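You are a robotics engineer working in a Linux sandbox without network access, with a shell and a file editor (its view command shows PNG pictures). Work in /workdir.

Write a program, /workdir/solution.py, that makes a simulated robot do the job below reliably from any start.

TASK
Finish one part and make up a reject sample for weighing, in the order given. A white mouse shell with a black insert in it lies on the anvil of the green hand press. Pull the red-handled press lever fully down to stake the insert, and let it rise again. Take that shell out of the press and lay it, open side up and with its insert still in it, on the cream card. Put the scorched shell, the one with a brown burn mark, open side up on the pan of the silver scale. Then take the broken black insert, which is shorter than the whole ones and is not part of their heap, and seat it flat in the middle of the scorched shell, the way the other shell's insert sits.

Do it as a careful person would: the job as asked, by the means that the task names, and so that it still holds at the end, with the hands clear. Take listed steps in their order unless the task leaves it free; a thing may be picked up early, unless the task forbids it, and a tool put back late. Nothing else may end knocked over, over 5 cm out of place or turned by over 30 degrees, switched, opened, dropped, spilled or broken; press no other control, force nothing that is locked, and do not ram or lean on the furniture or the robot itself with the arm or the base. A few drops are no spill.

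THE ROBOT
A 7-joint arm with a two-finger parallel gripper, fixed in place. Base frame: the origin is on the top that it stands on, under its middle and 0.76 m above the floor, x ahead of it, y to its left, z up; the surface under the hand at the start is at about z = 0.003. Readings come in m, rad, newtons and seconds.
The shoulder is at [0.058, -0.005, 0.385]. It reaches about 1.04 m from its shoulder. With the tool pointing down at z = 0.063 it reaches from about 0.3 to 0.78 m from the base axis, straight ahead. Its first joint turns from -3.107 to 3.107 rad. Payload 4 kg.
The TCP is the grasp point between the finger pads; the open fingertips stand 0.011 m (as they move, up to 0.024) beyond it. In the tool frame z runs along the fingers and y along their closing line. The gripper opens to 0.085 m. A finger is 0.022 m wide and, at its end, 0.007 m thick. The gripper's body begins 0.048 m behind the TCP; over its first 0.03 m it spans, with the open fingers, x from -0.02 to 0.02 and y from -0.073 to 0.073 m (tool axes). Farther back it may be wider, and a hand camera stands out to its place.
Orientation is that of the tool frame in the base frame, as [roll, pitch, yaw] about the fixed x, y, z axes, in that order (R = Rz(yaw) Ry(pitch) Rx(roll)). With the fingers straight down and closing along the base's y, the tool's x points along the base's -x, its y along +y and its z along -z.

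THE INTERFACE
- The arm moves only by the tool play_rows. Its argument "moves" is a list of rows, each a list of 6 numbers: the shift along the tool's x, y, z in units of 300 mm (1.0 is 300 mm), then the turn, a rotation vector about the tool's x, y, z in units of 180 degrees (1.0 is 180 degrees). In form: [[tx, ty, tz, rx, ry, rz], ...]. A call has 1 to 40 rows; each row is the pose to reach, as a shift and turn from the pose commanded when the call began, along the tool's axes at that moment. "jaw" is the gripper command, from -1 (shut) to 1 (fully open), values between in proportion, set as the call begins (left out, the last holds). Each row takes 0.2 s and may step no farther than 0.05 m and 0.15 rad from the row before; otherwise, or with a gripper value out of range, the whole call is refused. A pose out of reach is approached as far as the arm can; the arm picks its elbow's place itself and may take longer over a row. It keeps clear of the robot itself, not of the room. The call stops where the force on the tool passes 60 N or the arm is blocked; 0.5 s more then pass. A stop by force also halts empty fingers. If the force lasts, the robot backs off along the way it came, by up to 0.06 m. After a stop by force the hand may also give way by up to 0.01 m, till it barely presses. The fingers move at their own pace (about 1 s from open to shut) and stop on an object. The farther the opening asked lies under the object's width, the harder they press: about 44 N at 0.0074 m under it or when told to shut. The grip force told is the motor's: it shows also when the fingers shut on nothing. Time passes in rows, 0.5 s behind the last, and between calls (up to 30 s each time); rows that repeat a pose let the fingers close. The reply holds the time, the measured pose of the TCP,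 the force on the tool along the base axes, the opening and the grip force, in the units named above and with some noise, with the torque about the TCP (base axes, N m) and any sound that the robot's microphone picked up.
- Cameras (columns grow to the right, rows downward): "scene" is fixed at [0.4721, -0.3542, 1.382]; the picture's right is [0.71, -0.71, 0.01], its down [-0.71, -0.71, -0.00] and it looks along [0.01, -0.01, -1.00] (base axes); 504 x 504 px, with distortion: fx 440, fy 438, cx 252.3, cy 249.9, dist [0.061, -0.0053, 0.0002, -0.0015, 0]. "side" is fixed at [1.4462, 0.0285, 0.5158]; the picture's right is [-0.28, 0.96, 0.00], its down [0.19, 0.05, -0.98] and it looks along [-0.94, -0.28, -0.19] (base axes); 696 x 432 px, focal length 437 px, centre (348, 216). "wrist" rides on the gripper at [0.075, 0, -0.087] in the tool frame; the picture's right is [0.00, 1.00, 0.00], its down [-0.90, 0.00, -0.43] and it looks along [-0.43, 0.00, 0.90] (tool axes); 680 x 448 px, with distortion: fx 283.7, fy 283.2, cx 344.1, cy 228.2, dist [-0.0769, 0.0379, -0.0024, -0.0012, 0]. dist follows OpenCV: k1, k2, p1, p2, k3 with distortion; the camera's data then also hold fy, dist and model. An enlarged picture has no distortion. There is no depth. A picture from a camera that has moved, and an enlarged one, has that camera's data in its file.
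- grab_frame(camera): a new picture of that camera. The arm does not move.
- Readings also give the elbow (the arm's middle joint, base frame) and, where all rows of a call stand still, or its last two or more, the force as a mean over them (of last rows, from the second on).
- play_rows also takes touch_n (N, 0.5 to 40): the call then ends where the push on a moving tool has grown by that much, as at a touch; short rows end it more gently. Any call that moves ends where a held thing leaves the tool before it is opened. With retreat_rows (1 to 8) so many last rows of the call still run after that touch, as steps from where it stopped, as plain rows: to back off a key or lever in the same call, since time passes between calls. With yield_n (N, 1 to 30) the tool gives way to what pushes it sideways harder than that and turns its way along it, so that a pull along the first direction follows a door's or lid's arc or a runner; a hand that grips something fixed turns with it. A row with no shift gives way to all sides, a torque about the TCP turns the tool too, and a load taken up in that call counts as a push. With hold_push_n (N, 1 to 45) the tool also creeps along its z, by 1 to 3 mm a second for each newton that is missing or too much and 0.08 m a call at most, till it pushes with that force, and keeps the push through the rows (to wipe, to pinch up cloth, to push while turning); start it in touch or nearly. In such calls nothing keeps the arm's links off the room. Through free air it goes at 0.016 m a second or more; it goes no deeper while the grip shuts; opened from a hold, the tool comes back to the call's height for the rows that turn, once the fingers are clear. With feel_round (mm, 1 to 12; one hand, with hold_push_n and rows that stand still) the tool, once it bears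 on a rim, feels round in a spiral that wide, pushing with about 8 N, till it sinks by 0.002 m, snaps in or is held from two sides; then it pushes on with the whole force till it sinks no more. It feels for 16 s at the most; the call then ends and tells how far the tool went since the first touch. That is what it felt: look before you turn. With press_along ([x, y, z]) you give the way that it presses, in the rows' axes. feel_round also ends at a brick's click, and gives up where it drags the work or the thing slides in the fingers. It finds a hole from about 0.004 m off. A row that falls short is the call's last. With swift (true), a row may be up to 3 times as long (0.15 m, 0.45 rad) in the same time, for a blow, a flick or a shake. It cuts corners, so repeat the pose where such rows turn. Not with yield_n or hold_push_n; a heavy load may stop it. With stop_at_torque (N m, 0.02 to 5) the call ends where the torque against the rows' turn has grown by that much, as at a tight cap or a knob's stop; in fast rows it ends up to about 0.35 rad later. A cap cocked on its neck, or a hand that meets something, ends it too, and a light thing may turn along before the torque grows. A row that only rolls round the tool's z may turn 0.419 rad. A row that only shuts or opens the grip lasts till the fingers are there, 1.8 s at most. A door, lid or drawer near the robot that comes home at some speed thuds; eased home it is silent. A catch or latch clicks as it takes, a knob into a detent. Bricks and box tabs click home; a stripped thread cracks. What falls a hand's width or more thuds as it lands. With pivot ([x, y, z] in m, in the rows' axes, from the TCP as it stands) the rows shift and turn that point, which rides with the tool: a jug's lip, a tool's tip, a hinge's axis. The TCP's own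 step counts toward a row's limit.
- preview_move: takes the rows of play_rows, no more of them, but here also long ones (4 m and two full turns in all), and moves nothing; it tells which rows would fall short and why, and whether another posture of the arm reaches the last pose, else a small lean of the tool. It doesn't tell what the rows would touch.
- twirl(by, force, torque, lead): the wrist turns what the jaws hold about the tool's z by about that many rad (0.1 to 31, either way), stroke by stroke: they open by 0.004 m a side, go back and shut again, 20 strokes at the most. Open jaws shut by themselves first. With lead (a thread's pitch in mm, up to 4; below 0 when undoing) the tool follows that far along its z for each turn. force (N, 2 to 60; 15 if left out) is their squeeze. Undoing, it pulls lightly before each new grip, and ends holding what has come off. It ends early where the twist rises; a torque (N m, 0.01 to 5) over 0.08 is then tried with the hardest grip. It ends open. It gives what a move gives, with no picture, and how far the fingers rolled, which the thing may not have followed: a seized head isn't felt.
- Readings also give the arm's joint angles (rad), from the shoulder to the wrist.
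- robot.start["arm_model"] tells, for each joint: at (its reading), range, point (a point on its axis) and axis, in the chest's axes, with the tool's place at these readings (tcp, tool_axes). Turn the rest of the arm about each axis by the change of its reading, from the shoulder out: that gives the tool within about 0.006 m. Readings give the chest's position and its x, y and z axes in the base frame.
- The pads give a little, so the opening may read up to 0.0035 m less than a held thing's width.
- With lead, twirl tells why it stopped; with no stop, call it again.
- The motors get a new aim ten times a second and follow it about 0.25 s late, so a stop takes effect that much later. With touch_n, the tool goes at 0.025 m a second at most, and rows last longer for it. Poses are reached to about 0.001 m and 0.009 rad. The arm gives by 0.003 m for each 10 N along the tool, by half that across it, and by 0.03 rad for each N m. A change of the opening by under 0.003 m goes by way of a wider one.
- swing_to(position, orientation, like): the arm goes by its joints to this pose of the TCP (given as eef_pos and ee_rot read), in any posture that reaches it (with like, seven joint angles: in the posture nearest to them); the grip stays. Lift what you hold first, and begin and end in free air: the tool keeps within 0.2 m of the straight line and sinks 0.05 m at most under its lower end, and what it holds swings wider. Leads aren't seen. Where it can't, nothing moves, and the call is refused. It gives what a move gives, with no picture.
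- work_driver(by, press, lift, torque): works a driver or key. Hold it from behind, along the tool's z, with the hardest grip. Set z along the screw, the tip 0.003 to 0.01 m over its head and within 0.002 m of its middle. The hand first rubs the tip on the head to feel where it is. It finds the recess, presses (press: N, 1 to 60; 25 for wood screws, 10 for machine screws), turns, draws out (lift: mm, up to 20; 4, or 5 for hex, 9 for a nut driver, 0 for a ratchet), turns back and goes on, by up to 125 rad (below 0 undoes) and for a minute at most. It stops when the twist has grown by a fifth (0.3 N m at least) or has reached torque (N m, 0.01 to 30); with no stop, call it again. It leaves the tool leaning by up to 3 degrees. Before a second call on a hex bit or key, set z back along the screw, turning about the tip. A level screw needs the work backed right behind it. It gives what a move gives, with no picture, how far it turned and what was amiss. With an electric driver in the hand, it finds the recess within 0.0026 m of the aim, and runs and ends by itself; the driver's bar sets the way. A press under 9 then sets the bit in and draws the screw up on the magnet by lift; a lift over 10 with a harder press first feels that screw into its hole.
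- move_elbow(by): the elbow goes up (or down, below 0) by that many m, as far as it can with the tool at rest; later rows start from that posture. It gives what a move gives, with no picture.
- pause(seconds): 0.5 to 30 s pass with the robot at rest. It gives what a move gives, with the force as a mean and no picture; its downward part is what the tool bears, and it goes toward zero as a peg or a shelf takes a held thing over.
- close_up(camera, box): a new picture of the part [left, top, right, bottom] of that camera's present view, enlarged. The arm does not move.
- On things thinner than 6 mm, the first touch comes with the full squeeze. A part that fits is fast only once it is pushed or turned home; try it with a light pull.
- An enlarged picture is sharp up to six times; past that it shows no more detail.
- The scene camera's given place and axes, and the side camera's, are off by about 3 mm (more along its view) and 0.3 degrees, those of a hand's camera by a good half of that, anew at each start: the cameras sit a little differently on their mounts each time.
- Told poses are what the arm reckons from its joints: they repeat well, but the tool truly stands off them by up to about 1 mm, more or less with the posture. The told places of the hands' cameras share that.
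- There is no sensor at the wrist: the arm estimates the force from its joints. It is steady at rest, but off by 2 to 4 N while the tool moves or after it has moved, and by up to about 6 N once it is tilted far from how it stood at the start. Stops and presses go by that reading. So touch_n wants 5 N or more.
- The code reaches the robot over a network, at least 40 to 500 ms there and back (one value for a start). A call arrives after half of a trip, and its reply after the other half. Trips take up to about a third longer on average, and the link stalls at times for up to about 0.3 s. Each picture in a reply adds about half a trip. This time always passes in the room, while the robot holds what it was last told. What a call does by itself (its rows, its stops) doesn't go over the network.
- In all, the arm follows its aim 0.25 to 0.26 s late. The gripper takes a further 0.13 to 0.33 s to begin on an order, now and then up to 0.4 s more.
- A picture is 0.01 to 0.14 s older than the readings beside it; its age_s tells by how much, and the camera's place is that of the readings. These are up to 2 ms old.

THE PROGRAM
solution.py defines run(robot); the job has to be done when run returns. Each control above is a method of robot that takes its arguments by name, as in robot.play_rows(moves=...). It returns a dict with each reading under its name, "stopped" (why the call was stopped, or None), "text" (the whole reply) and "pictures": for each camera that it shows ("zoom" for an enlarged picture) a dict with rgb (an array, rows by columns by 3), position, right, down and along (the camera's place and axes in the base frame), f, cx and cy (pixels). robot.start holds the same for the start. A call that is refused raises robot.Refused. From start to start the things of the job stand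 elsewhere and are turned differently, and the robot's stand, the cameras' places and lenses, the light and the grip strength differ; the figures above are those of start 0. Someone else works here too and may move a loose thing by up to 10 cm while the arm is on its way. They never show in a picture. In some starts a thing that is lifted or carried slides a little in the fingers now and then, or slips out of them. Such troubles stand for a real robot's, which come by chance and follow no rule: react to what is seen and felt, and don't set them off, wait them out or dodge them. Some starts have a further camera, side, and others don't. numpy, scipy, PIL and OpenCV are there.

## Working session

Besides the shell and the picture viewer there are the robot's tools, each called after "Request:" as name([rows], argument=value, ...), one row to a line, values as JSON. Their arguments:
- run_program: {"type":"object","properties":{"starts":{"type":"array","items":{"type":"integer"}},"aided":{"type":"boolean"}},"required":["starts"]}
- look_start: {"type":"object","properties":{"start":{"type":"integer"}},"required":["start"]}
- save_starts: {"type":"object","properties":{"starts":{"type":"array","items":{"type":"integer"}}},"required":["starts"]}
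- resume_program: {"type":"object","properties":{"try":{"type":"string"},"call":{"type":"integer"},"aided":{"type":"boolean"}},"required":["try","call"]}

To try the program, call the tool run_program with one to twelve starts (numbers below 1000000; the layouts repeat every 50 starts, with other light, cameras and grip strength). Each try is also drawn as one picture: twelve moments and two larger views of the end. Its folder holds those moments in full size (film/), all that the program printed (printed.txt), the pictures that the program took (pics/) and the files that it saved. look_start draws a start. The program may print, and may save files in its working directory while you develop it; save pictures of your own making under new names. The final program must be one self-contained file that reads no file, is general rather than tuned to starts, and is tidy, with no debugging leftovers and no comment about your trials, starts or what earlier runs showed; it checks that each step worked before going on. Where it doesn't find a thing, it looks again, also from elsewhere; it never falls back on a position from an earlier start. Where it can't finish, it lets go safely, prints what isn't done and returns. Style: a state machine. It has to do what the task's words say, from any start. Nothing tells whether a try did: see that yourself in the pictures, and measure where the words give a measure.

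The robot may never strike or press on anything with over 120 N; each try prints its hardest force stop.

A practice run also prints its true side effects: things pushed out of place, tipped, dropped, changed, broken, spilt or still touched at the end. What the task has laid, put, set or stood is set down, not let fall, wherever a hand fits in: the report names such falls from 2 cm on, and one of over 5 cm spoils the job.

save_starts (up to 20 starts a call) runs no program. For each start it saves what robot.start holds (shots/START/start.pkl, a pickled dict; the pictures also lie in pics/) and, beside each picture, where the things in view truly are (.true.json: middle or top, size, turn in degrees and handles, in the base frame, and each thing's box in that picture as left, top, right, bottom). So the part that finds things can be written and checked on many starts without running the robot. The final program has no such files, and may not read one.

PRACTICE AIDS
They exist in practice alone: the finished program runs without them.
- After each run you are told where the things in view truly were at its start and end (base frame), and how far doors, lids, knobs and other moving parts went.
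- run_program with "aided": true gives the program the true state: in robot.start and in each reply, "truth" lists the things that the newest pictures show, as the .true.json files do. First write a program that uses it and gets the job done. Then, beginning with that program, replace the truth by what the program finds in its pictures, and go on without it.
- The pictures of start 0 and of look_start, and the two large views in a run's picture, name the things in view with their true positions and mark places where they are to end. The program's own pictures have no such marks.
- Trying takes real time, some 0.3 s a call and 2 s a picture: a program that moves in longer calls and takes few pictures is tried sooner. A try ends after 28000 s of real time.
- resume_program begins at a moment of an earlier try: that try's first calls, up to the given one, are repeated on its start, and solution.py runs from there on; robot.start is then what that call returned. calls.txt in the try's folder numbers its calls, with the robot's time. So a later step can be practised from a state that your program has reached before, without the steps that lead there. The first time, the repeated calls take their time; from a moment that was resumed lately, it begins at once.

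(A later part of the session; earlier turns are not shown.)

```bash
cd /workdir; cat src/c_job.py; cat dev/hooks.py
```

```text
class Eyes:
    """Takes pictures; those of the hand's camera are placed by the arm's own readings."""

    def __init__(self, robot, arm):
        self.robot, self.arm = robot, arm
        self.cameras = {name: View(picture) for name, picture in robot.start['pictures'].items()}
        self.mount = arm.pose.inverse() @ self.cameras['wrist'].eye

    def place(self, camera, view):
        if camera == 'wrist':
            view.eye = self.arm.pose @ self.mount
        return view

    def look(self, camera='wrist'):
        self.arm.settle()
        return self.place(camera, View(self.robot.grab_frame(camera=camera)['pictures'][camera]))

    def close_up(self, point, size, camera='wrist'):
        """An enlarged picture of a patch of that size round the point."""
        self.arm.settle()
        whole = self.place(camera, self.cameras[camera])
        half = np.minimum(max(10, size / 2 / whole.grain(point)), whole.size / 2)
        middle = np.clip(whole.pixels(point), half, whole.size - half)
        corners = [int(corner) for corner in (*(middle - half), *(middle + half))]
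        return self.place(camera, View(self.robot.close_up(camera=camera, box=corners)['pictures']['zoom']))

    def calibrate(self):
        """Corrects the hand camera's place by where it sees the open fingers."""
        view, told = self.look(), self.arm.pose @ STRIPS_AT
        seen, share = fit([view], STRIPS, spot(view, STRIPS, told, 0.006, [0])[0][1], 0.002, SHIFTING)
        if share > 0.8 and np.linalg.norm(seen.p - told.p) < 0.009:
            self.mount = self.mount.shifted((told.p - seen.p) @ self.arm.pose.R)


# ---------------------------------------------------------------- the hand's poses

PRESS_BALLS = np.vstack([balls([-0.08, 0.10, 0.03], [-0.08, 0.10, 0.38], 0.04, 9),
                         balls([-0.078, 0.06, 0.23], [-0.078, -0.025, 0.23], 0.04, 4),
                         balls([-0.078, 0.06, 0.29], [-0.078, -0.025, 0.29], 0.04, 4), [[-0.078, -0.03, 0.355, 0.045]],
                         balls([-0.077, -0.035, 0.02], [-0.077, -0.035, 0.11], 0.06, 3),
                         balls(PIVOT - [0.04, 0, 0], PIVOT, 0.025, 2), balls(PIVOT, [0, -0.062, 0.495], 0.016, 9)])


def on_lever(press, angle):
    """The tool round the handle, pointing along the pivot, when the lever is pulled by that angle."""
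    out, along = np.array([0, -np.sin(LEVER_LEAN + angle), np.cos(LEVER_LEAN + angle)]), np.array([1.0, 0, 0])
    return press @ Pose(PIVOT + out * LEVER_LENGTH, np.column_stack([out, np.cross(along, out), along]))


def viewpoint(point, heading, dip, distance):
    """The tool's pose at which its camera looks at the point."""
    tool = Pose.pointing(point, heading, dip + np.arctan2(CAMERA_LOOKS[0], CAMERA_LOOKS[2]))
    return tool.shifted(-tool.R @ (CAMERA_LOOKS * distance + CAMERA_AT))


def upright_over(point, yaw):
    """The upright tool's pose at which its camera stands straight over the point."""
    tool = Pose.pointing(point + UP * 0.16, yaw, np.pi / 2)
    return tool.shifted(-tool.R @ CAMERA_AT)


def pinch(rim, heading, slope, lean=0, roll=1):
    """The tool's pose, in the shell's frame, with its fingers on both sides of the wall under that point of the rim."""
    tool = Pose.pointing(np.array(rim) / 1000, deg(heading), deg(slope), roll * np.pi / 2).backed(-0.013)
    return Pose(tool.p, tool.R @ turn([0, deg(lean) * roll, 0])).backed(tip_reach(0))


PRESS_PINCH = pinch((-50.5, -22.2, 24.5), 53, 65, lean=20)
WALLS = [((-49.5, -23.2, 24.5), 53, 65), ((52.5, -23.2, 24), 132, 60), ((-8, -37.5, 25), 84, 70)]
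PINCHES = [pinch(np.multiply(rim, (1, side, 1)), heading * side, slope, roll=roll)
           for rim, heading, slope in WALLS for side in (1, -1) for roll in (1, -1)]

INSERT_WIDTH, STRADDLE, INSERT_SQUEEZE = 0.0277, 0.040, 0.0205
FOOTPRINT = np.array([[x, y, 0] for x, y in ((-0.028, -0.006), (-0.019, -0.013), (-0.011, -0.021), (0.011, -0.021),
                                             (0.014, 0.007), (0.011, 0.021), (-0.011, 0.021), (-0.019, 0.007), (0, 0))])
PROBES = 0.0009 * np.array([(0, 0, 0), (1, 0, 0), (-1, 0, 0), (0, 1, 0), (0, -1, 0), (1, 1, 0), (-1, -1, 0), (1, -1, 0),
                            (-1, 1, 0), (2, 0, 0), (-2, 0, 0)])

Sighting = collections.namedtuple('Sighting', 'likeness pose shape')
Kind = collections.namedtuple('Kind', 'name forms least decoys')
MAT_TOP = 0.003
GROUNDS = {GREEN: 0.0, DARK: MAT_TOP, PALE: PAN_TOP}
THE_SCALE = Kind('scale', [(SCALE, PAN_TOP)], 0.72, {})
THE_CARD = Kind('card', [(CARD, CARD_TOP)], 0.78, {})
THE_PART = Kind('finished part', [(WHOLE[PALE], CARD_TOP + FLOOR)], 0.55, {})
THE_SHELL = Kind('scorched shell', [(SCORCHED[ground], height) for ground, height in GROUNDS.items()], 0.66, {})
THE_INSERT = Kind('broken insert', [(shapes[ground], height) for shapes in (BROKEN, OVERTURNED) for ground, height in GROUNDS.items()],
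                  0.55, WHOLE)


# ---------------------------------------------------------------- the job

class Job:
    """A state machine: each state does one step, checks it, and returns the next state."""

    def __init__(self, robot):
        self.arm = Arm(robot)
        self.eyes = Eyes(robot, self.arm)
        self.press = self.scale = self.card = self.part = self.shell = self.insert = None
        self.places = {}
        self.views = collections.deque(maxlen=6)
        self.staked = False
        self.to_do = ['staking the insert', 'laying the part on the card', 'putting the scorched shell on the scale',
                      'seating the broken insert']

    def run(self):
        after_trouble = {self.stake: self.survey, self.lay_part: self.check_part, self.weigh_shell: self.check_shell,
                         self.seat_insert: self.check_insert}
        state, tries = self.survey, collections.Counter()
        while state and tries[state] < 10:
            tries[state] += 1
            try:
                state = state()
            except Trouble as trouble:
                print(f'{state.__name__}: {trouble}')
                self.stand_clear()
                state = after_trouble.get(state, state)
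        self.stand_clear()
        print('Not done: ' + ', '.join(self.to_do) if state else 'Done.')

    def done(self, step):
        self.to_do = [other for other in self.to_do if not other.startswith(step)]

    def stand_clear(self):
        """Sets down what the hand holds, and draws back."""
        arm = self.arm
        try:
            if arm.now['grip_force'] > 5 and arm.opening > 0.001:
                arm.touch(arm.aim.raised(-0.16), step=0.005)
        except Trouble as trouble:
            print(trouble)
        arm.grip(min(FULL_OPENING, arm.opening + 0.01))
        arm.move(arm.aim.backed(0.06), step=0.015)
        arm.move(arm.aim.backed(0.03), opening=FULL_OPENING)

    # ------------------------------------------------------------ looking for things

    def vantages(self):
        """Names cameras to search with, moving the arm out of the way and to new lookouts in between."""
        yield 'scene'
        middle = bearing(self.scale.p) if self.scale else 0.0
        for heading in middle + np.array([1.3, 0.5, -0.4, -1.2]):
            self.arm.prepare([(0, [Pose.pointing(level(heading) * 0.38 + UP * 0.56, heading, deg(80))])])
            yield from ('scene', 'wrist')

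    def over_scale(self, point, margin=0.0):
        return self.scale is not None and SCALE.gap(self.scale, np.array([*point[:2], PAN_TOP])) < margin

    def sightings(self, view, kind, near, reach):
        """Where the view shows a thing of that kind within reach of a point, the likeliest first."""
        found = []
        for shape, height in kind.forms:
            for likeness, pose in spot(view, shape, Pose.flat([*near[:2], height], 0), reach, count=3):
                supported = kind is THE_SCALE or self.over_scale(pose.p) == (height == PAN_TOP)
                if likeness < kind.least or not supported:
                    continue
                if not kind.decoys or likeness > spot(view, kind.decoys[shape.look.ground], pose, 0.012)[0][0]:
                    found.append(Sighting(likeness, pose, shape))
        return sorted(found, key=lambda sighting: -sighting.likeness)

    def likely_places(self, kind):
        """Where to look for a thing: where it last was, then wherever it shows from afar."""
        if kind.name in self.places:
            yield self.places[kind.name]
        near = self.places.get(kind.name, self.scale.p if self.scale else self.press.p * 0.7)
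        tiles = sorted((near + step for step in lattice(0.28 if kind is THE_PART else 0.84, 0.28).reshape(-1, 3)),
                       key=lambda tile: apart(tile, near))
        for camera in self.vantages():
            view = self.eyes.look(camera)
            if view.grain(near) < 1.3 * kind.forms[0][0].cell:
                found = self.sightings(view, kind, near, 0.6)
            else:
                found = []
                for tile in tiles:
                    if view.shows(tile) and 0.15 < apart(tile, (0, 0)) < 1.0 and not (found and found[0].likeness > kind.least + 0.1):
                        found += self.sightings(self.eyes.close_up(tile, 0.38, camera), kind, tile, 0.15)
                        found.sort(key=lambda sighting: -sighting.likeness)
            yield from (sighting.pose.p for sighting in found[:2])

    def look_down(self, point, distance):
        self.arm.prepare([(abs(swerve), [viewpoint(point, bearing(point) + swerve, np.pi / 2, distance)])
                          for swerve in (0, 0.5, -0.5, 1, -1)])
        self.views.append(self.eyes.look())
        return self.views[-1]

    def measure(self, kind, place):
        """Looks down on the place and measures the thing there, or near there; None if it isn't there."""
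        radius = kind.forms[0][0].radius
        distance = 0.17 + radius
        for _ in range(2):
            view = self.look_down(place, distance)
            if radius < 0.04:
                view = self.eyes.close_up(place, 0.28)
            found = self.sightings(view, kind, place, 0.13)
            if not found:
                return None
            place, off = found[0].pose.p, apart(found[0].pose.p, place)
            if off < 0.04:
                view = self.eyes.close_up(place, 2.6 * radius)
                for likeness, pose, shape in self.sightings(view, kind, place, 0.012):
                    return Sighting(likeness, fit([view], shape, pose, shape.cell)[0], shape)
        return None

    def locate(self, kind):
        for place in self.likely_places(kind):
            sighting = self.measure(kind, place)
            if sighting:
                self.places[kind.name] = sighting.pose.p
                return sighting
        raise Trouble(f'the {kind.name} is not to be found')

    # ------------------------------------------------------------ the press

    def survey(self):
        for camera in self.vantages():
            press = find_press(self.eyes.look(camera))
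            if press:
                self.set_press(press)
                return self.stake
        raise Trouble('the press is not to be found')

    def set_press(self, press):
        self.press = press
        self.arm.linkage.obstacles = np.column_stack([press(PRESS_BALLS[:, :3]), PRESS_BALLS[:, 3]])

    def handle_offset(self):
        """How far the raised handle stands from where it is thought to be."""
        view, tool = self.eyes.look(), on_lever(self.press, 0)
        likeness, handle = spot(view, HANDLE, tool @ Pose([0, 0, 0], turn([np.pi, 0, 0])), 0.04, [0])[0]
        if likeness < 0.6:
            raise Trouble('the handle is not up')
        return view.point_at(view.pixels(fit([view], HANDLE, handle, HANDLE.cell)[0].p), tool.p[2]) - tool.p

    def stake(self):
        arm = self.arm

        def arc(first, last, step):
            return [on_lever(self.press, deg(angle)) for angle in np.linspace(first, last, 2 + int(abs(last - first) / step))]

        arm.prepare([(0, [on_lever(self.press, 0).backed(0.13)] + arc(0, 110, 10))], with_hand=False)
        self.eyes.calibrate()
        self.set_press(self.press.shifted(self.handle_offset()))
        if not self.staked:
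            arm.go(on_lever(self.press, 0).backed(0.06))
            arm.go(on_lever(self.press, 0), touch_n=10)
            arm.grip(0.036)
            stop = arm.move(*arc(0, 96, 4))
            if not stop:
                stop = arm.move(*arc(98, 120, 2), touch_n=25)
                arm.move(arm.aim, rest=10, hold_push_n=35, press_along=[0, 1, 0])
            _, back, up = self.press.inverse()(arm.pose.p) - PIVOT
            angle = np.degrees(np.arctan2(-back, up) - LEVER_LEAN)
            self.staked = bool(stop) and angle > 101
            arm.move(*arc(angle, 0, 4))
            arm.grip(FULL_OPENING)
            arm.go(on_lever(self.press, 0).backed(0.13))
            if not self.staked:
                raise Trouble('the lever did not come fully down')
            self.handle_offset()
        self.done('staking')
        return self.check_part

    # ------------------------------------------------------------ the two shells

    def part_on_anvil(self):
        """The part's pose by its insert, or None if the anvil is bare."""
        seat = (self.press @ ON_ANVIL).raised(FLOOR)
        self.arm.prepare([(abs(swerve), [viewpoint(seat.p, seat.yaw + swerve, deg(50), 0.28)]) for swerve in (0, 0.15, -0.15)])
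        view = self.eyes.close_up(seat.p, 0.14)
        likeness, pose = spot(view, WHOLE[PALE], seat, 0.03, ALL_ROUND[np.cos(ALL_ROUND) > 0.7])[0]
        return fit([view], WHOLE[PALE], pose, 0.0015)[0].raised(-FLOOR) if likeness > THE_PART.least else None

    def card_in_place(self):
        """Whether the card's corners show where they were; the part may cover the rest."""
        view = self.look_down(self.card.p, 0.24)
        corners = CARD_FACE / 1000
        inside, outside = (view.read(self.card(corners + np.sign(corners) * by), view.blurred(0.002, self.card.p))[:, LIGHTNESS]
                           for by in (-0.007, 0.012))
        return np.sum(inside - np.median(outside) > 0.5) >= 3

    def check_part(self):
        if self.scale is None:
            self.scale = self.locate(THE_SCALE).pose
        if self.card is None or not self.card_in_place():
            self.card = self.locate(THE_CARD).pose
        if THE_PART.name not in self.places:
            self.part = self.part_on_anvil()
            if self.part:
                return self.lay_part
            self.places[THE_PART.name] = (self.press @ ON_ANVIL)([-0.14, 0, 0]) * [1, 1, 0]
        self.part = self.locate(THE_PART).pose.raised(-FLOOR)
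        if np.any(np.abs(self.card.inverse()(self.part.p)[:2]) > (0.018, 0.012)):
            return self.lay_part
        self.done('laying')
        return self.check_shell

    def carry_shell(self, kind, shell, choices, with_hand=True):
        """Pinches a shell's wall and sets it down; each choice is the poses from the pinch to the place."""
        arm = self.arm
        _, near, at, *way, place, clear = arm.prepare(
            [(cost, [poses[0].backed(0.13), poses[0].backed(0.04), *poses, poses[-1].backed(0.06)]) for cost, poses in choices], with_hand)
        arm.go(near, opening=0.018)
        view, mark = self.eyes.look(), shell.raised(FLOOR) if kind is THE_PART else shell
        if max(spot(view, shape, mark, 0.004, [0])[0][0] for shape, _ in kind.forms) < 0.45:
            raise Trouble(f'the {kind.name} has moved')
        if arm.touch(at, step=0.01) and np.linalg.norm(arm.pose.p - at.p) > 0.005:
            raise Trouble('the fingers met something')
        arm.grip(0)
        if not 0.0012 < arm.opening < 0.006:
            raise Trouble('the fingers did not get the wall')
        try:
            arm.go(*way, step=0.02)
            arm.touch(place.raised(-0.008))
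        finally:
            carried = arm.pose @ at.inverse() @ shell
            if apart(carried.p, (self.press @ ON_ANVIL).p) > 0.06:
                self.places[kind.name] = carried.p * [1, 1, 0]
        arm.go(arm.aim.raised(0.001), rest=3, opening=0.012)
        arm.go(clear, step=0.015)
        arm.go(clear.raised(0.04), opening=FULL_OPENING)

    def moves_across(self, shell, places, height):
        """The ways to take a shell that lies in the open to one of the (cost, pose) places."""
        choices = []
        for (cost, place), hold in itertools.product(places, PINCHES):
            at, to = shell @ hold, place @ hold
            cost += 0.15 * sum(abs(wrap(bearing(tool.R[:, 2]) - bearing(tool.p))) for tool in (at, to))
            cost += 0.2 * abs(wrap(place.yaw - shell.yaw))
            choices.append((cost, [at, at.raised(height - shell.p[2]), to.raised(height - place.p[2]), to.raised(0.008), to]))
        return choices

    def lay_part(self):
        part, card = self.part, self.card
        yaw = part.yaw + wrap(2 * (card.yaw - part.yaw)) / 2
        places = [(5 * abs(swerve), Pose.flat(card.p, yaw + swerve)) for swerve in (0, 0.12, 0.25)]
        if part.p[2] < ON_ANVIL.p[2] / 2:
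            self.carry_shell(THE_PART, part, self.moves_across(part, places, 0.016 if apart(part.p, card.p) < 0.04 else 0.045))
        else:
            at = part @ PRESS_PINCH
            out = [at, at.raised(0.003), at.shifted(UP * 0.003 - level(part.yaw) * 0.14)]
            self.carry_shell(THE_PART, part, [(cost, out + [place.raised(height) @ PRESS_PINCH for height in (0.05, 0.012, 0)])
                                              for cost, place in places], with_hand=False)
        return self.check_part

    def check_shell(self):
        self.shell = self.locate(THE_SHELL).pose
        if apart(self.shell.p, self.scale.p) > 0.015:
            return self.weigh_shell
        self.done('putting')
        return self.check_insert

    def weigh_shell(self):
        places = [(abs(swerve), self.scale @ Pose.flat([0, 0, 0], end + swerve)) for end in (0, np.pi)
                  for swerve in (0, 0.4, -0.4, 0.8, -0.8)]
        self.carry_shell(THE_SHELL, self.shell, self.moves_across(self.shell, places, PAN_TOP + 0.011))
        return self.check_shell

    # ------------------------------------------------------------ the broken insert

    def hold_on_insert(self):
        """The upright tool's pose in the insert's frame; of its two ways round, the one that suits the shell."""
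        return Pose.pointing(UP * tip_reach(STRADDLE), np.pi * (np.cos(self.shell.yaw - bearing(self.shell.p)) < 0), np.pi / 2)

    def insert_in_shell(self, above):
        """The broken insert as it lies in the shell, from the view above and a slanting one; None if there is none."""
        arm, floor = self.arm, self.shell.raised(FLOOR)
        likeness, pose, shape = max((Sighting(*spot(above, shapes[PALE], floor, 0.035)[0], shapes[PALE])
                                     for shapes in (BROKEN, OVERTURNED)), key=lambda sighting: sighting.likeness)
        if likeness < 0.5:
            return None
        arm.go(Pose([*pose.p[:2], arm.aim.p[2]], arm.aim.R))
        views = [above, self.eyes.close_up(pose.p, 0.08)]
        starts = [pose.raised(height) for height in (0, 0.003, 0.006)]
        pose, share = max((fit(views, shape, start, 0.0015, FREE) for start in starts), key=lambda result: result[1])
        return Sighting(share, pose, shape)

    def check_insert(self):
        self.arm.prepare([(0, [upright_over(self.shell.p, (self.shell @ self.hold_on_insert()).yaw)])])
        self.views.append(self.eyes.look())
        inside = self.insert_in_shell(self.eyes.close_up(self.shell.p, 0.13))
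        if inside:
            lie = self.shell.raised(FLOOR).inverse() @ inside.pose
            DBG('inside', inside.likeness, inside.shape is BROKEN[PALE], lie)
            if inside.shape is BROKEN[PALE] and apart(lie.p, (0, 0)) < 0.004 and lie.p[2] < 0.0017 and lie.R[2, 2] > np.cos(deg(5)):
                self.done('seating')
                return None
            raise Trouble('the insert lies askew in the shell')
        pins = find_pins(self.eyes.close_up(self.shell(PINS.mean(axis=0)), 0.035), self.shell)
        if pins is None:
            print('the pins do not show')
            return self.check_shell
        self.shell = pins
        self.insert = self.locate(THE_INSERT)
        if self.insert.shape in OVERTURNED.values():
            raise Trouble('the insert lies upside down')
        return self.seat_insert

    def low_way(self, start, winding):
        """Poses of the insert from where it lies to over its seat, always as low as what is under it allows."""
        seat, stops = self.shell.raised(FLOOR), [start]
        if not self.over_scale(start.p):
            stops.append(Pose.flat(self.scale([0, 0.125, 0]), seat.yaw))
        swivel = wrap(seat.yaw - start.yaw) + winding
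        stops[1:1] = [Pose.flat(start.p + (stops[-1].p - start.p) * share, start.yaw + swivel * share) for share in (0.25, 0.5, 0.75, 1)]
        way = [start] + in_steps(start, stops[1:] + [seat], 0.005, 0.1)
        feet = np.array([Pose.flat(pose.p * [1, 1, 0], pose.yaw)(FOOTPRINT) for pose in way])
        bare = np.any([(view.read(feet, view.blurred(0.003, start.p))[..., GREENNESS] > 0.22) & view.shows(feet)
                       for view in self.views], axis=0)
        scale_gap, shell_gap = SCALE.gap(self.scale, feet), SHELL.gap(self.shell, feet)
        known = bare | (scale_gap < 0.03) | (np.linalg.norm(feet[..., :2] - start.p[:2], axis=2) < 0.04)
        under = np.select([shell_gap < 0.005, scale_gap < 0.005, known], [PAN_TOP + 0.026, PAN_TOP, start.p[2] * (start.p[2] < PAN_TOP)], 0.042)
        heights = ndimage.maximum_filter1d(under.max(axis=1), 3) + 0.007
        return [Pose([*pose.p[:2], height], pose.R) for pose, height in zip(way, heights)]

    def seen_in_hand(self, expected, ground):
        """The insert's pose between the fingers, where it is expected to be."""
        view = self.eyes.close_up(expected.p, 0.06)
        likeness, pose = spot(view, BROKEN[ground], expected, 0.007, deg(np.arange(-12, 13, 4)))[0]
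        if likeness < 0.45:
            raise Trouble('the insert is not between the fingers')
        return fit([view], BROKEN[ground], pose, 0.001)[0]

    def take_insert(self):
        """Grips the insert across its spine; returns the tool's pose in its frame, and its way to the shell."""
        arm, hold, (_, insert, shape) = self.arm, self.hold_on_insert(), self.insert
        self.views.append(self.eyes.look('scene'))
        ways = [self.low_way(insert, winding) for winding in (0, 2 * np.pi, -2 * np.pi)
                if abs(wrap(self.shell.yaw - insert.yaw) + winding) < 5.9]
        choices = [(0.01 * len(way), [upright_over(insert.p, (insert @ hold).yaw), insert @ hold] + [pose @ hold for pose in way[::4]])
                   for way in ways]
        chosen = arm.prepare(choices)
        way = next(way for way, (_, poses) in zip(ways, choices) if poses is chosen)
        insert, share = fit([self.eyes.close_up(insert.p, 0.07)], shape, insert, 0.002)
        if share < 0.6:
            raise Trouble('the insert has moved')
        at = insert @ hold
        arm.go(at.raised(0.04), opening=STRADDLE)
        arm.go(at.raised(0.008), step=0.01)
        arm.touch(at.raised(-0.006))
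        if arm.pose.p[2] > at.p[2] + 0.003:
            raise Trouble('the fingers met something')
        arm.go(Pose([*at.p[:2], arm.pose.p[2] + 0.0015], at.R))
        slant = self.seen_in_hand(insert, shape.look.ground)
        DBG('vertical', arm.pose.inverse() @ insert, 'straddle', arm.pose.inverse() @ slant, arm.pose.p[2])
        self.parallax = (insert.p - slant.p) @ insert.R * [1, 0, 0]
        arm.grip(INSERT_SQUEEZE)
        if abs(arm.opening - INSERT_WIDTH) > 0.002:
            raise Trouble('the fingers did not get the insert')
        return Pose(UP * (arm.pose.p[2] - insert.p[2]), hold.R), way

    def seat_insert(self):
        arm, seat = self.arm, self.shell.raised(FLOOR)
        hold, way = self.take_insert()
        try:
            arm.go(*[pose @ hold for pose in way], step=0.04)
            arm.go(seat.raised(0.012) @ hold, step=0.008)
            held = self.seen_in_hand(arm.pose @ hold.inverse(), PALE)
            DBG('in hand', arm.pose.inverse() @ held)
            hold = (held @ Pose.flat(self.parallax, 0)).inverse() @ arm.pose
            for probe in PROBES:
                target = seat @ Pose.flat(probe, 0) @ hold
                arm.come_down_on(target.raised(0.0072))
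                arm.touch(target.raised(-0.002), step=0.0016)
                DBG('probe', probe * 1000, seat.inverse() @ arm.pose @ hold.inverse(), arm.pose.p[2])
                if arm.pose.p[2] - target.p[2] < 0.0036:
                    break
            else:
                raise Trouble('the pins do not enter')
        finally:
            self.places[THE_INSERT.name] = arm.pose.p * [1, 1, 0]
        arm.grip(arm.opening + 0.005)
        arm.go(arm.aim.raised(0.045), step=0.01)
        arm.grip(FULL_OPENING)
        return self.check_insert


def run(robot):
    Job(robot).run()


import builtins, functools, traceback, pickle
_log=open('log.txt','w',buffering=1)
def _s(x):
    if isinstance(x,Pose): return '<%.1f %.1f %.1f y%.1f t%.1f>'%(*(x.p*1000),np.degrees(x.yaw),np.degrees(np.arccos(min(1,abs(x.R[2,2])))))
    if isinstance(x,Sighting): return '(%.2f %s %s)'%(x.likeness,_s(x.pose),_name(x.shape))
    if isinstance(x,Kind): return x.name
    if isinstance(x,Shape): return _name(x)
    if isinstance(x,View): return 'view%s'%getattr(x,'n','')
    if isinstance(x,(float,np.floating)): return '%.4g'%x
    if isinstance(x,np.ndarray): return str(np.round(x,4).tolist()) if x.size<8 else 'arr'
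    if isinstance(x,(list,tuple)): return '['+' '.join(map(_s,x[:3]))+(' ..]' if len(x)>3 else ']')
    return str(x)
def _name(s):
    for k,v in list(globals().items()):
        if isinstance(v,dict) and k.isupper():
            for g,w in v.items():
                if w is s: return k+{GREEN:'g',PALE:'p',DARK:'d'}.get(g,'')
    return next((k for k,v in globals().items() if v is s),'?')
_J=[]
def DBG(*a): builtins.print('%4.0f'%(_J[0].arm.now['time_s'] if _J else 0),*map(_s,a),file=_log)
def print(*a): DBG('!!',*a); builtins.print('%.0f'%_J[0].arm.now['time_s'],*[str(x)[:90] for x in a])
def _trace(owner,name,args=True):
    f=getattr(owner,name) if owner else globals()[name]
    @functools.wraps(f)
    def g(*a,**k):
        if not args: DBG('==',name)
        r=f(*a,**k)
        if args: DBG('  ',name,*[x for x in a if not isinstance(x,(Job,Arm,Eyes))][:4],'->',r)
        return r
    setattr(owner,name,g) if owner else globals().__setitem__(name,g)
for _n in ('fit','find_press','find_pins'): _trace(None,_n)
for _n in ('sightings','handle_offset','card_in_place'): _trace(Job,_n)
for _n in [n for n in vars(Job) if n in ('survey','stake','review') or n.startswith(('check_','lay_','weigh_','seat_','turn_','empty_','stand_'))]: _trace(Job,_n,False)
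_move=Arm.move
def _m(s,*p,**k):
    try: r=_move(s,*p,**k); return r
    finally: DBG('     move',len(p),p[-1],'at',s.pose,'op',s.opening,s.now['grip_force'],'F',s.now['force'],(s.now['stopped'] or '')[:50],[x for x in s.now['text'].split('\n') if 'heard' in x or 'sound' in x] or '')
Arm.move=_m
_swing=Arm.swing
def _w(s,p,q): _swing(s,p,q); DBG('     swing',p,np.round(s.q,2))
Arm.swing=_w
_place=Eyes.place; _N=[0]
def _p(s,c,v):
    v=_place(s,c,v)
    if v is not s.cameras[c]:
        v.n=_N[0]; _N[0]+=1
        pickle.dump(dict(jpg=cv2.imencode('.jpg',v.rgb[...,::-1],[1,97])[1],eye=(v.eye.p,v.eye.R),focal=v.focal,centre=v.centre,lens=v.lens,tool=(s.arm.pose.p,s.arm.pose.R)),open('v%03d.pkl'%v.n,'wb'))
    return v
Eyes.place=_p
_vi=View.__init__
def _v(s,p): _vi(s,p); s.rgb=p['rgb']
View.__init__=_v
_spot=spot
def spot(v,shape,near,reach,*a,**k):
    r=_spot(v,shape,near,reach,*a,**k)
    if 'count' not in k and shape not in (WHOLE[GREEN],WHOLE[DARK]): DBG('     spot',v,shape,r)
    return r
def run(robot):
    j=Job(robot); _J.append(j); j.run(); DBG('mount',j.eyes.mount.p*1000)
```

```bash
cd /workdir; ls runs | tail -5; ls runs/018_start0 | head -50; cut -c1-200 runs/018_start0/log.txt | head -120; cat dev/vis.py
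```

```text
016_start6
016_start8
016_start9
017_start12
018_start0
calls.txt
film
film.png
log.txt
pics
printed.txt
solution.py
v000.pkl
v001.pkl
v002.pkl
v003.pkl
v004.pkl
v005.pkl
v006.pkl
v007.pkl
v008.pkl
v009.pkl
v010.pkl
v011.pkl
v012.pkl
v013.pkl
v014.pkl
v015.pkl
v016.pkl
v017.pkl
v018.pkl
v019.pkl
v020.pkl
v021.pkl
v022.pkl
v023.pkl
v024.pkl
v025.pkl
v026.pkl
v027.pkl
v028.pkl
v029.pkl
v030.pkl
v031.pkl
v032.pkl
v033.pkl
v034.pkl
v035.pkl
v036.pkl
v037.pkl
v038.pkl
v039.pkl
v040.pkl
v041.pkl
v042.pkl
   0 == survey
   1    find_press view0 -> <620.5 -610.2 -0.0 y-30.0 t0.0>
   1 == stake
  12      swing <479.2 -595.0 471.8 y-120.0 t90.0> [-1.09, 0.68, 0.22, 1.78, 0.82, -1.16, -0.88]
  13      spot view1 STRIPS [[0.3951 <477.4 -598.0 482.4 y-30.2 t16.5>]]
  13    fit [view1] STRIPS <477.4 -598.0 482.4 y-30.2 t16.5> 0.002 -> [<476.4 -598.3 482.9 y-30.2 t16.5> 1]
  15      spot view2 HANDLE [[0.8334 <595.2 -654.0 469.6 y-120.0 t90.0>]]
  15    fit [view2] HANDLE <595.2 -654.0 469.6 y-120.0 t90.0> 0.002 -> [<594.7 -655.0 471.9 y-120.0 t90.0> 0.9101]
  15    handle_offset -> [0.0034, 0.0048, 0.0]
  16      move 1 <543.2 -625.1 471.8 y-120.0 t90.0> at <543.6 -624.5 471.4 y-119.4 t89.9> op 0.0853 0 F [2.6 -1.1 3]  
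  19      move 1 <595.1 -655.1 471.8 y-120.0 t90.0> at <595.5 -654.1 471.5 y-119.4 t89.9> op 0.0853 0.1 F [2.9 -1.3 3.1]  
  22      move 1 <595.2 -654.8 471.7 y-119.8 t90.0> at <595.6 -653.9 472.3 y-119.9 t90.0> op 0.0356 0.1 F [3.3 -1.2 3.3]  
  28      move 26 <529.1 -769.6 197.2 y-120.0 t90.0> at <528.8 -770.6 198.1 y-120.2 t90.0> op 0.036 0.8 F [2.5 -2.4 6.6]  
  32      move 13 <553.1 -728.0 126.8 y-120.0 t90.0> at <539.6 -755.0 168.2 y-118.8 t88.0> op 0.0519 2.1 F [2.7 -2 7.5] stopped in row 12: the force on the tool changed b [heard: thud]
  35      move 1 <539.6 -755.0 168.2 y-118.8 t88.0> at <538.0 -755.1 165.7 y-119.1 t86.2> op 0.0372 2 F [1.9 -1.9 8.5] stopped in row 11: the arm was blocked (hand on so 
  42      move 28 <595.1 -655.1 471.8 y-120.0 t90.0> at <596.1 -654.7 469.8 y-119.8 t89.9> op 0.0368 0.2 F [3.8 -2.3 2.8]  
  44      move 1 <595.4 -655.0 471.2 y-119.9 t90.0> at <595.9 -654.8 470.1 y-119.9 t89.9> op 0.0848 0 F [3.7 -2.2 2.8]  
  46      move 1 <482.5 -590.1 471.8 y-120.0 t90.0> at <483.4 -590.0 471.0 y-119.4 t89.8> op 0.0848 0.1 F [3.4 -0.5 3.2]  
  47      spot view3 HANDLE [[0.8375 <595.4 -654.7 469.8 y-120.0 t90.0>]]
  47    fit [view3] HANDLE <595.4 -654.7 469.8 y-120.0 t90.0> 0.002 -> [<595.2 -655.0 471.4 y-120.0 t90.0> 0.8989]
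  47    handle_offset -> [-0.0009, 0.0006, 0.0]
  47 == check_part
  48    sightings view4 scale [0.4367, -0.4237, -0.0] 0.6 -> [(0.93 <496.7 -298.7 21.0 y-45.0 t0.0> SCALE)]
  55      swing <470.9 -283.2 225.4 y-31.0 t25.5> [-0.26, 0.48, 0.5, 2.09, 2.08, -0.32, -2.05]
  56    sightings view5 scale [0.4967, -0.2987, 0.021] 0.13 -> [(0.90 <496.7 -298.7 21.0 y-45.0 t0.0> SCALE)]
  58    sightings view6 scale [0.4967, -0.2987, 0.021] 0.012 -> [(0.89 <496.7 -298.7 21.0 y-45.0 t0.0> SCALE)]
  58    fit [view6] SCALE <496.7 -298.7 21.0 y-45.0 t0.0> 0.005 -> [<493.5 -298.6 21.0 y-45.2 t0.0> 0.9688]
  59    sightings view7 card [0.4935, -0.2986, 0.021] 0.6 -> [(0.95 <353.5 -454.6 4.0 y135.0 t0.0> CARD)]
  64      swing <334.9 -430.7 137.2 y-52.1 t25.5> [-0.56, 0.78, 0.69, 2.1, 1.37, -0.52, -1.39]
  65    sightings view8 card [0.3535, -0.4546, 0.004] 0.13 -> [(0.96 <353.5 -450.6 4.0 y135.0 t0.0> CARD)]
  66    sightings view9 card [0.3535, -0.4506, 0.004] 0.012 -> [(0.96 <353.5 -450.6 4.0 y135.0 t0.0> CARD)]
  66    fit [view9] CARD <353.5 -450.6 4.0 y135.0 t0.0> 0.004 -> [<353.8 -452.5 4.0 y134.9 t0.0> 1]
  71      swing <438.3 -512.9 227.2 y-39.7 t65.5> [-1.04, 0.84, 0.12, 2.12, 0.51, -1.02, -0.18]
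  73      spot view10 WHOLEp [[0.8181 <536.2 -595.1 117.0 y-48.3 t0.0>]]
  73    fit [view10] WHOLEp <536.2 -595.1 117.0 y-48.3 t0.0> 0.0015 -> [<536.8 -595.2 117.0 y-50.5 t0.0> 0.9307]
  73 == lay_part
  78      swing <429.5 -520.2 259.1 y-96.2 t31.6> [-1.05, 0.62, 0.0, 1.66, -0.54, 0.4, -0.1]
  80      move 1 <466.5 -549.3 182.4 y-96.2 t31.6> at <467.4 -549.6 182.9 y-96.0 t31.4> op 0.0183 0 F [2.7 1.4 1.7]  
  81      spot view11 WHOLEp [[0.8334 <535.8 -596.0 117.0 y-50.5 t0.0>]]
  83      move 1 <483.0 -562.3 148.4 y-96.2 t31.6> at <483.3 -561.2 148.2 y-96.1 t31.7> op 0.0183 0 F [1.6 0.9 1.7]  
  85      move 1 <483.1 -562.0 148.3 y-96.2 t31.6> at <482.8 -561.7 148.5 y-96.1 t31.8> op 0.0024 37.9 F [2.6 1.9 1.3]  
  89      move 4 <297.2 -424.8 49.4 y-90.9 t31.6> at <297.7 -424.9 49.2 y-91.0 t31.4> op 0.0024 37.5 F [1 1.1 0.8]  
  92      move 1 <297.2 -424.8 29.4 y-90.9 t31.6> at <298.1 -424.6 36.9 y-91.0 t31.6> op 0.0024 37.9 F [1.3 0.4 2.8] stopped in row 9: the force on the tool changed by 
  93      move 1 <298.1 -424.6 37.9 y-91.0 t31.6> at <297.7 -424.5 37.9 y-91.0 t31.6> op 0.012 0.1 F [0.6 0.4 3]  
  95      move 1 <270.8 -407.7 88.5 y-90.9 t31.6> at <270.2 -406.3 88.5 y-91.0 t31.7> op 0.012 0.1 F [2.1 -0.1 1.6]  
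  96      move 1 <270.8 -407.7 128.5 y-90.9 t31.6> at <270.2 -407.9 128.3 y-90.8 t31.8> op 0.0853 0 F [1.3 0.4 1.6]  
  96 == check_part
 103      swing <335.2 -428.8 133.2 y-52.0 t25.5> [-0.64, 0.75, 0.56, 2.11, -1.85, 0.42, 1.85]
 104    card_in_place -> True
 106      swing <336.0 -428.8 87.1 y-51.9 t25.5> [-0.74, 0.85, 0.42, 2.11, -2.19, 0.4, 2.2]
 109    sightings view14 finished part [0.3546, -0.4525, 0.0] 0.13 -> [(0.80 <354.6 -452.5 6.0 y-45.0 t0.0> WHOLEp)]
 110    sightings view15 finished part [0.3546, -0.4525, 0.006] 0.012 -> [(0.83 <354.6 -452.5 6.0 y-45.0 t0.0> WHOLEp)]
 110    fit [view15] WHOLEp <354.6 -452.5 6.0 y-45.0 t0.0> 0.0013 -> [<355.1 -452.4 6.0 y-47.1 t0.0> 0.9751]
 110 == check_shell
 112    sightings view16 scorched shell [0.4935, -0.2986, 0.021] 0.6 -> [(0.88 <610.5 -157.6 0.0 y-82.5 t0.0> SCORCHEDg) (0.85 <610.5 -157.6 3.0 y-82.5 t0.0> SCORCHEDd)]
 120      swing <581.3 -150.0 123.5 y-14.5 t25.5> [0.08, 0.81, 0.53, 2.0, -1.76, 0.37, 1.66]
 121    sightings view17 scorched shell [0.6105, -0.1576, 0.0] 0.13 -> [(0.81 <607.5 -154.6 0.0 y-82.5 t0.0> SCORCHEDg) (0.78 <607.5 -154.6 3.0 y-82.5 t0.0> SCORCHEDd)]
 123    sightings view18 scorched shell [0.6075, -0.1546, 0.0] 0.012 -> [(0.82 <610.5 -157.6 0.0 y-82.5 t0.0> SCORCHEDg) (0.78 <607.5 -154.6 3.0 y-82.5 t0.0> SCORCHEDd)]
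 123    fit [view18] SCORCHEDg <610.5 -157.6 0.0 y-82.5 t0.0> 0.003 -> [<609.1 -157.7 0.0 y-81.1 t0.0> 0.9576]
 123 == weigh_shell
 130      swing <522.6 -158.1 157.7 y-87.1 t20.0> [-0.0, 0.69, 0.61, 2.05, -1.32, 0.55, 0.1]
 132      move 1 <553.3 -156.5 73.1 y-87.1 t20.0> at <553.0 -155.8 72.5 y-87.2 t19.8> op 0.0176 0 F [0.4 0.7 1.4]  
 133      spot view19 SCORCHEDg [[0.6798 <609.6 -160.7 0.0 y-81.1 t0.0>]]
 133      spot view19 SCORCHEDd [[0.6378 <609.6 -160.7 0.0 y-81.1 t0.0>]]
 133      spot view19 SCORCHEDp [[0.476 <609.6 -160.7 0.0 y-81.1 t0.0>]]
 136      move 1 <567.0 -155.8 35.6 y-87.1 t20.0> at <566.9 -155.1 35.2 y-87.1 t19.8> op 0.0176 0 F [-0.3 0.8 1.7]  
 138      move 1 <567.0 -155.6 35.5 y-87.1 t19.9> at <567.2 -155.6 35.7 y-87.0 t20.0> op 0.002 38 F [0.3 0.8 0.8]  
 141      move 3 <458.2 -321.7 64.6 y-51.2 t20.0> at <457.9 -322.1 63.8 y-51.1 t20.3> op 0.002 37.4 F [-0.9 0.4 1.5]  
 143      move 1 <458.2 -321.7 48.6 y-51.2 t20.0> at <458.8 -322.0 56.6 y-51.2 t20.3> op 0.002 37.7 F [-1.1 -0.2 1.8] stopped in row 7: the force on the tool changed by 
 145      move 1 <458.8 -322.0 57.6 y-51.2 t20.3> at <458.9 -322.2 57.4 y-51.2 t20.3> op 0.012 0.1 F [-1.7 0.4 1]  
 146      move 1 <442.2 -334.6 112.9 y-51.2 t20.0> at <441.7 -334.4 113.2 y-51.2 t19.8> op 0.012 0 F [-0.4 1.4 0.2]  
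 148      move 1 <442.2 -334.6 152.9 y-51.2 t20.0> at <442.1 -334.5 152.8 y-51.3 t19.9> op 0.0853 0.1 F [-1.4 0.9 1.5]  
 148 == check_shell
 152      swing <468.4 -283.1 123.5 y-31.2 t25.5> [-0.22, 0.78, 0.58, 2.15, -1.97, 0.44, 1.93]
 154    sightings view20 scorched shell [0.4942, -0.2987, 0.0] 0.13 -> [(0.67 <494.2 -295.7 21.0 y-52.5 t0.0> SCORCHEDp)]
 156    sightings view21 scorched shell [0.4942, -0.2957, 0.021] 0.012 -> [(0.67 <494.2 -295.7 21.0 y-52.5 t0.0> SCORCHEDp)]
 156    fit [view21] SCORCHEDp <494.2 -295.7 21.0 y-52.5 t0.0> 0.003 -> [<493.7 -300.3 21.0 y-46.5 t0.0> 0.8051]
 156 == check_insert
 164      swing <442.1 -245.9 94.0 y-46.5 t0.0> [-0.51, 0.8, 0.1, 1.84, -0.15, 0.51, -0.11]
 167      spot view23 BROKENp [[0.5241 <464.8 -281.1 23.0 y111.0 t0.0>]]
 167      spot view23 OVERTURNEDp [[0.5155 <462.0 -283.8 23.0 y-84.0 t0.0>]]
 169      move 1 <464.8 -281.1 93.8 y-46.6 t0.0> at <464.1 -281.0 93.2 y-46.6 t0.1> op 0.0853 0.1 F [-0.7 1.9 0.9]  
 170    fit [view23 view24] BROKENp <464.8 -281.1 23.0 y111.0 t0.0> 0.0015 -> [<467.3 -282.4 23.1 y109.7 t27.3> 0.03873]
 170    fit [view23 view24] BROKENp <464.8 -281.1 26.0 y111.0 t0.0> 0.0015 -> [<465.1 -282.4 20.9 y110.0 t27.6> 0.03697]
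 170    fit [view23 view24] BROKENp <464.8 -281.1 29.0 y111.0 t0.0> 0.0015 -> [<467.2 -282.3 22.6 y109.8 t26.8> 0.03169]
 170 inside 0.03873 True <-31.2 -6.8 0.1 y156.2 t27.3>
 170 !! check_insert: the insert lies askew in the shell
 170 == stand_clear
 172      move 1 <464.6 -281.1 93.6 y-46.6 t0.0> at <465.0 -281.5 94.2 y-46.6 t0.0> op 0.0853 0 F [-2 1.3 0.8]  
 174      move 1 <464.7 -281.2 153.8 y-46.6 t0.0> at <464.5 -281.3 154.5 y-46.6 t0.1> op 0.0853 0 F [-1.4 1.4 0]  
 175      move 1 <464.7 -281.2 184.0 y-46.6 t0.0> at <464.2 -281.2 184.4 y-46.6 t0.1> op 0.0853 0.1 F [0.5 -0.6 -0.1]  
 175 == check_insert
 177      swing <442.1 -245.9 94.0 y-46.5 t0.0> [-0.51, 0.8, 0.1, 1.84, -0.15, 0.51, -0.11]
 179      spot view26 BROKENp [[0.5211 <464.8 -281.1 23.0 y111.0 t0.0>]]
 179      spot view26 OVERTURNEDp [[0.5159 <462.0 -283.8 23.0 y-84.0 t0.0>]]
 181      move 1 <464.8 -281.1 94.0 y-46.6 t0.0> at <464.1 -281.5 94.0 y-46.6 t0.1> op 0.0853 0 F [0.2 0.7 0.4]  
 182    fit [view26 view27] BROKENp <464.8 -281.1 23.0 y111.0 t0.0> 0.0015 -> [<466.0 -281.5 15.1 y111.1 t1.5> 0.03697]
 182    fit [view26 view27] BROKENp <464.8 -281.1 26.0 y111.0 t0.0> 0.0015 -> [<467.3 -284.2 32.0 y111.7 t13.2> 0.03169]
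 182    fit [view26 view27] BROKENp <464.8 -281.1 29.0 y111.0 t0.0> 0.0015 -> [<467.3 -284.7 23.9 y112.5 t20.7> 0.03345]
 182 inside 0.03697 True <-32.7 -7.2 -7.9 y157.7 t1.5>
 182 !! check_insert: the insert lies askew in the shell
 182 == stand_clear
 185      move 1 <464.6 -281.2 94.0 y-46.6 t0.0> at <465.0 -281.2 93.8 y-46.6 t0.0> op 0.0853 0 F [-0.3 0.2 0.6]  
 186      move 1 <464.7 -281.2 153.9 y-46.6 t0.0> at <465.1 -281.6 154.1 y-46.6 t0.1> op 0.0853 0 F [-0.8 1.4 -0.7]  
 187      move 1 <464.9 -281.3 184.0 y-46.6 t0.0> at <464.4 -280.6 184.2 y-46.6 t0.1> op 0.0853 0.1 F [-0.7 -0.5 -0.4]  
 187 == check_insert
 189      swing <442.1 -245.9 94.0 y-46.5 t0.0> [-0.5, 0.8, 0.1, 1.84, -0.15, 0.51, -0.1]
 192      spot view29 BROKENp [[0.5238 <464.8 -281.1 23.0 y111.0 t0.0>]]
 192      spot view29 OVERTURNEDp [[0.5147 <462.0 -283.8 23.0 y-84.0 t0.0>]]
 193      move 1 <464.8 -281.1 93.6 y-46.6 t0.0> at <464.8 -281.8 94.1 y-46.6 t0.0> op 0.0853 0.1 F [-0.9 1.2 0.1]  
 194    fit [view29 view30] BROKENp <464.8 -281.1 23.0 y111.0 t0.0> 0.0015 -> [<468.1 -284.3 21.9 y114.8 t27.1> 0.03873]
 194    fit [view29 view30] BROKENp <464.8 -281.1 26.0 y111.0 t0.0> 0.0015 -> [<464.1 -282.3 22.7 y110.3 t24.1> 0.02641]
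 194    fit [view29 view30] BROKENp <464.8 -281.1 29.0 y111.0 t0.0> 0.0015 -> [<466.3 -281.7 26.2 y107.0 t24.1> 0.01937]
 194 inside 0.03873 True <-29.2 -7.5 -1.1 y161.4 t27.1>
 194 !! check_insert: the insert lies askew in the shell
 194 == stand_clear
 197      move 1 <464.8 -281.3 93.8 y-46.6 t0.0> at <464.8 -281.5 94.3 y-46.6 t0.0> op 0.0853 0.1 F [-0.4 1.1 0.1]  
 198      move 1 <464.8 -281.4 153.9 y-46.6 t0.0> at <465.3 -281.6 154.4 y-46.6 t0.1> op 0.0853 0 F [0.2 0 -0.7]  
 199      move 1 <465.0 -281.4 184.1 y-46.6 t0.0> at <465.5 -281.8 185.2 y-46.6 t0.2> op 0.0853 0 F [-0.5 0.1 0.4]  
 199 == check_insert
import glob,pickle,time,sys,json
exec(open('/workdir/src/a_core.py').read()); exec(open('/workdir/src/b_vision.py').read())
RUNS=sorted(glob.glob('/workdir/runs/011_*')+glob.glob('/workdir/runs/012_*')+glob.glob('/workdir/runs/016_*'))
def data(tag,runs=None):
    for r in runs or RUNS:
        for f in sorted(glob.glob(f'{r}/[0-9][0-9]_{tag}.pkl')): yield '/'.join(f.split('/')[-2:])[:-4],pickle.load(open(f,'rb'))
def truth(d,name,near=None):
    ts=[t for t in d['truth'] if t['name']==name]
    if not ts: return None
    t=ts[0] if near is None else min(ts,key=lambda t:apart(t['centre'],near))
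    P=Pose.flat(t['top'] if 'top' in t else [*t['centre'][:2],t['foot_top_z'][0]],deg(t['yaw'])); P.tilt=t.get('tilt',0)
    if name=='broken button insert': P.p=P([0.0063,0,0])
    return P
def err(P,T,sym=2*np.pi):
    e=T.inverse()(P.p)*1000; a=(P.yaw-T.yaw+sym/2)%sym-sym/2
    return '%6.1f %6.1f %6.1f°'%(e[0],e[1],np.degrees(a))
def draw(pic,shape,pose,label=''):
    im=pic['rgb'][...,::-1].copy(); v=View(pic)
    for u in v.pixels(pose(shape.points)): cv2.circle(im,(int(u[0]*16),int(u[1]*16)),20,(0,0,255),-1,cv2.LINE_AA,4)
    cv2.putText(im,label,(4,18),0,0.6,(0,255,255),2); return im
def sheet_of(ims,out='/tmp/a.png',cols=4,w=500):
    ims=[cv2.resize(im,(w,int(im.shape[0]*w/im.shape[1])),interpolation=cv2.INTER_AREA) for im in ims]; rows=[]
    for i in range(0,len(ims),cols):
        r=ims[i:i+cols]; h=max(x.shape[0] for x in r)
        rows.append(np.hstack([cv2.copyMakeBorder(x,0,h-x.shape[0],0,0,0) for x in r]+[np.zeros((h,w,3),np.uint8)]*(cols-len(r))))
    cv2.imwrite(out,np.vstack(rows))
```

```bash
cd /workdir; cut -c1-200 runs/018_start0/log.txt | tail -32; cat runs/018_start0/printed.txt | tail -5
```

```text
 265      spot view47 BROKENp [[0.5191 <463.9 -282.0 23.0 y111.0 t0.0>]]
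 265      spot view47 OVERTURNEDp [[0.5167 <462.0 -283.8 23.0 y-84.0 t0.0>]]
 267      move 1 <463.9 -282.0 93.8 y-46.6 t0.0> at <463.8 -282.4 93.2 y-46.7 t0.1> op 0.0853 0.1 F [0.1 1.2 0.1]  
 268    fit [view47 view48] BROKENp <463.9 -282.0 23.0 y111.0 t0.0> 0.0015 -> [<465.4 -282.8 15.9 y109.7 t33.4> 0.02817]
 268    fit [view47 view48] BROKENp <463.9 -282.0 26.0 y111.0 t0.0> 0.0015 -> [<466.7 -282.9 20.8 y107.3 t24.3> 0.04401]
 268    fit [view47 view48] BROKENp <463.9 -282.0 29.0 y111.0 t0.0> 0.0015 -> [<467.0 -284.1 24.7 y104.8 t35.4> 0.02113]
 268 inside 0.04401 True <-31.2 -7.6 -2.2 y153.9 t24.3>
 268 !! check_insert: the insert lies askew in the shell
 268 == stand_clear
 271      move 1 <463.8 -282.1 93.6 y-46.6 t0.0> at <463.9 -282.0 93.6 y-46.6 t0.0> op 0.0853 0.1 F [0 0.9 0.5]  
 272      move 1 <463.8 -282.1 153.6 y-46.6 t0.0> at <464.0 -282.0 154.4 y-46.6 t0.1> op 0.0853 0.1 F [-0.9 0.3 -1.2]  
 273      move 1 <463.9 -282.1 183.8 y-46.6 t0.0> at <464.7 -282.7 184.8 y-46.7 t0.2> op 0.0853 0.1 F [0.4 0.5 -0.7]  
 273 == check_insert
 275      swing <442.1 -245.9 94.0 y-46.5 t0.0> [-0.5, 0.8, 0.11, 1.84, -0.16, 0.51, -0.09]
 278      spot view50 BROKENp [[0.5182 <464.8 -281.1 23.0 y111.0 t0.0>]]
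 278      spot view50 OVERTURNEDp [[0.5157 <461.1 -282.9 23.0 y-84.0 t0.0>]]
 279      move 1 <464.8 -281.1 93.7 y-46.6 t0.0> at <465.3 -282.2 93.2 y-46.7 t0.1> op 0.0853 0 F [0.1 0.4 0.2]  
 280    fit [view50 view51] BROKENp <464.8 -281.1 23.0 y111.0 t0.0> 0.0015 -> [<465.4 -281.0 21.7 y109.1 t12.2> 0.03521]
 280    fit [view50 view51] BROKENp <464.8 -281.1 26.0 y111.0 t0.0> 0.0015 -> [<465.8 -280.6 18.9 y106.3 t8.3> 0.03169]
 280    fit [view50 view51] BROKENp <464.8 -281.1 29.0 y111.0 t0.0> 0.0015 -> [<468.7 -284.3 27.7 y109.0 t20.4> 0.02641]
 280 inside 0.03521 True <-33.5 -7.3 -1.3 y155.7 t12.2>
 280 !! check_insert: the insert lies askew in the shell
 280 == stand_clear
 283      move 1 <464.9 -281.4 93.6 y-46.6 t0.0> at <465.7 -281.8 93.6 y-46.6 t0.0> op 0.0853 0.1 F [0.6 0.5 -0.2]  
 284      move 1 <465.2 -281.5 153.6 y-46.6 t0.0> at <465.0 -281.5 154.7 y-46.6 t0.1> op 0.0853 0.1 F [0 0.8 -1.3]  
 285      move 1 <465.2 -281.5 183.9 y-46.6 t0.0> at <465.1 -282.1 184.3 y-46.7 t0.1> op 0.0853 0.1 F [-0.2 0.2 -0.8]  
 285 == stand_clear
 287      move 1 <465.1 -281.7 184.0 y-46.6 t0.1> at <465.2 -281.9 183.9 y-46.6 t0.0> op 0.0853 0 F [-0.4 0 -0.5]  
 288      move 1 <465.2 -281.7 244.0 y-46.6 t0.0> at <465.2 -282.2 244.2 y-46.6 t0.1> op 0.0853 0.1 F [-1.2 1.7 -1.2]  
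 289      move 1 <465.2 -281.8 274.1 y-46.6 t0.1> at <465.2 -281.9 274.1 y-46.6 t0.1> op 0.0853 0 F [-0.9 0.8 -0.8]  
 289 !! Not done: seating the broken insert
 289 mount [75.1437, -1.278, -86.7714]
244 check_insert: the insert lies askew in the shell
256 check_insert: the insert lies askew in the shell
268 check_insert: the insert lies askew in the shell
280 check_insert: the insert lies askew in the shell
289 Not done: seating the broken insert
```

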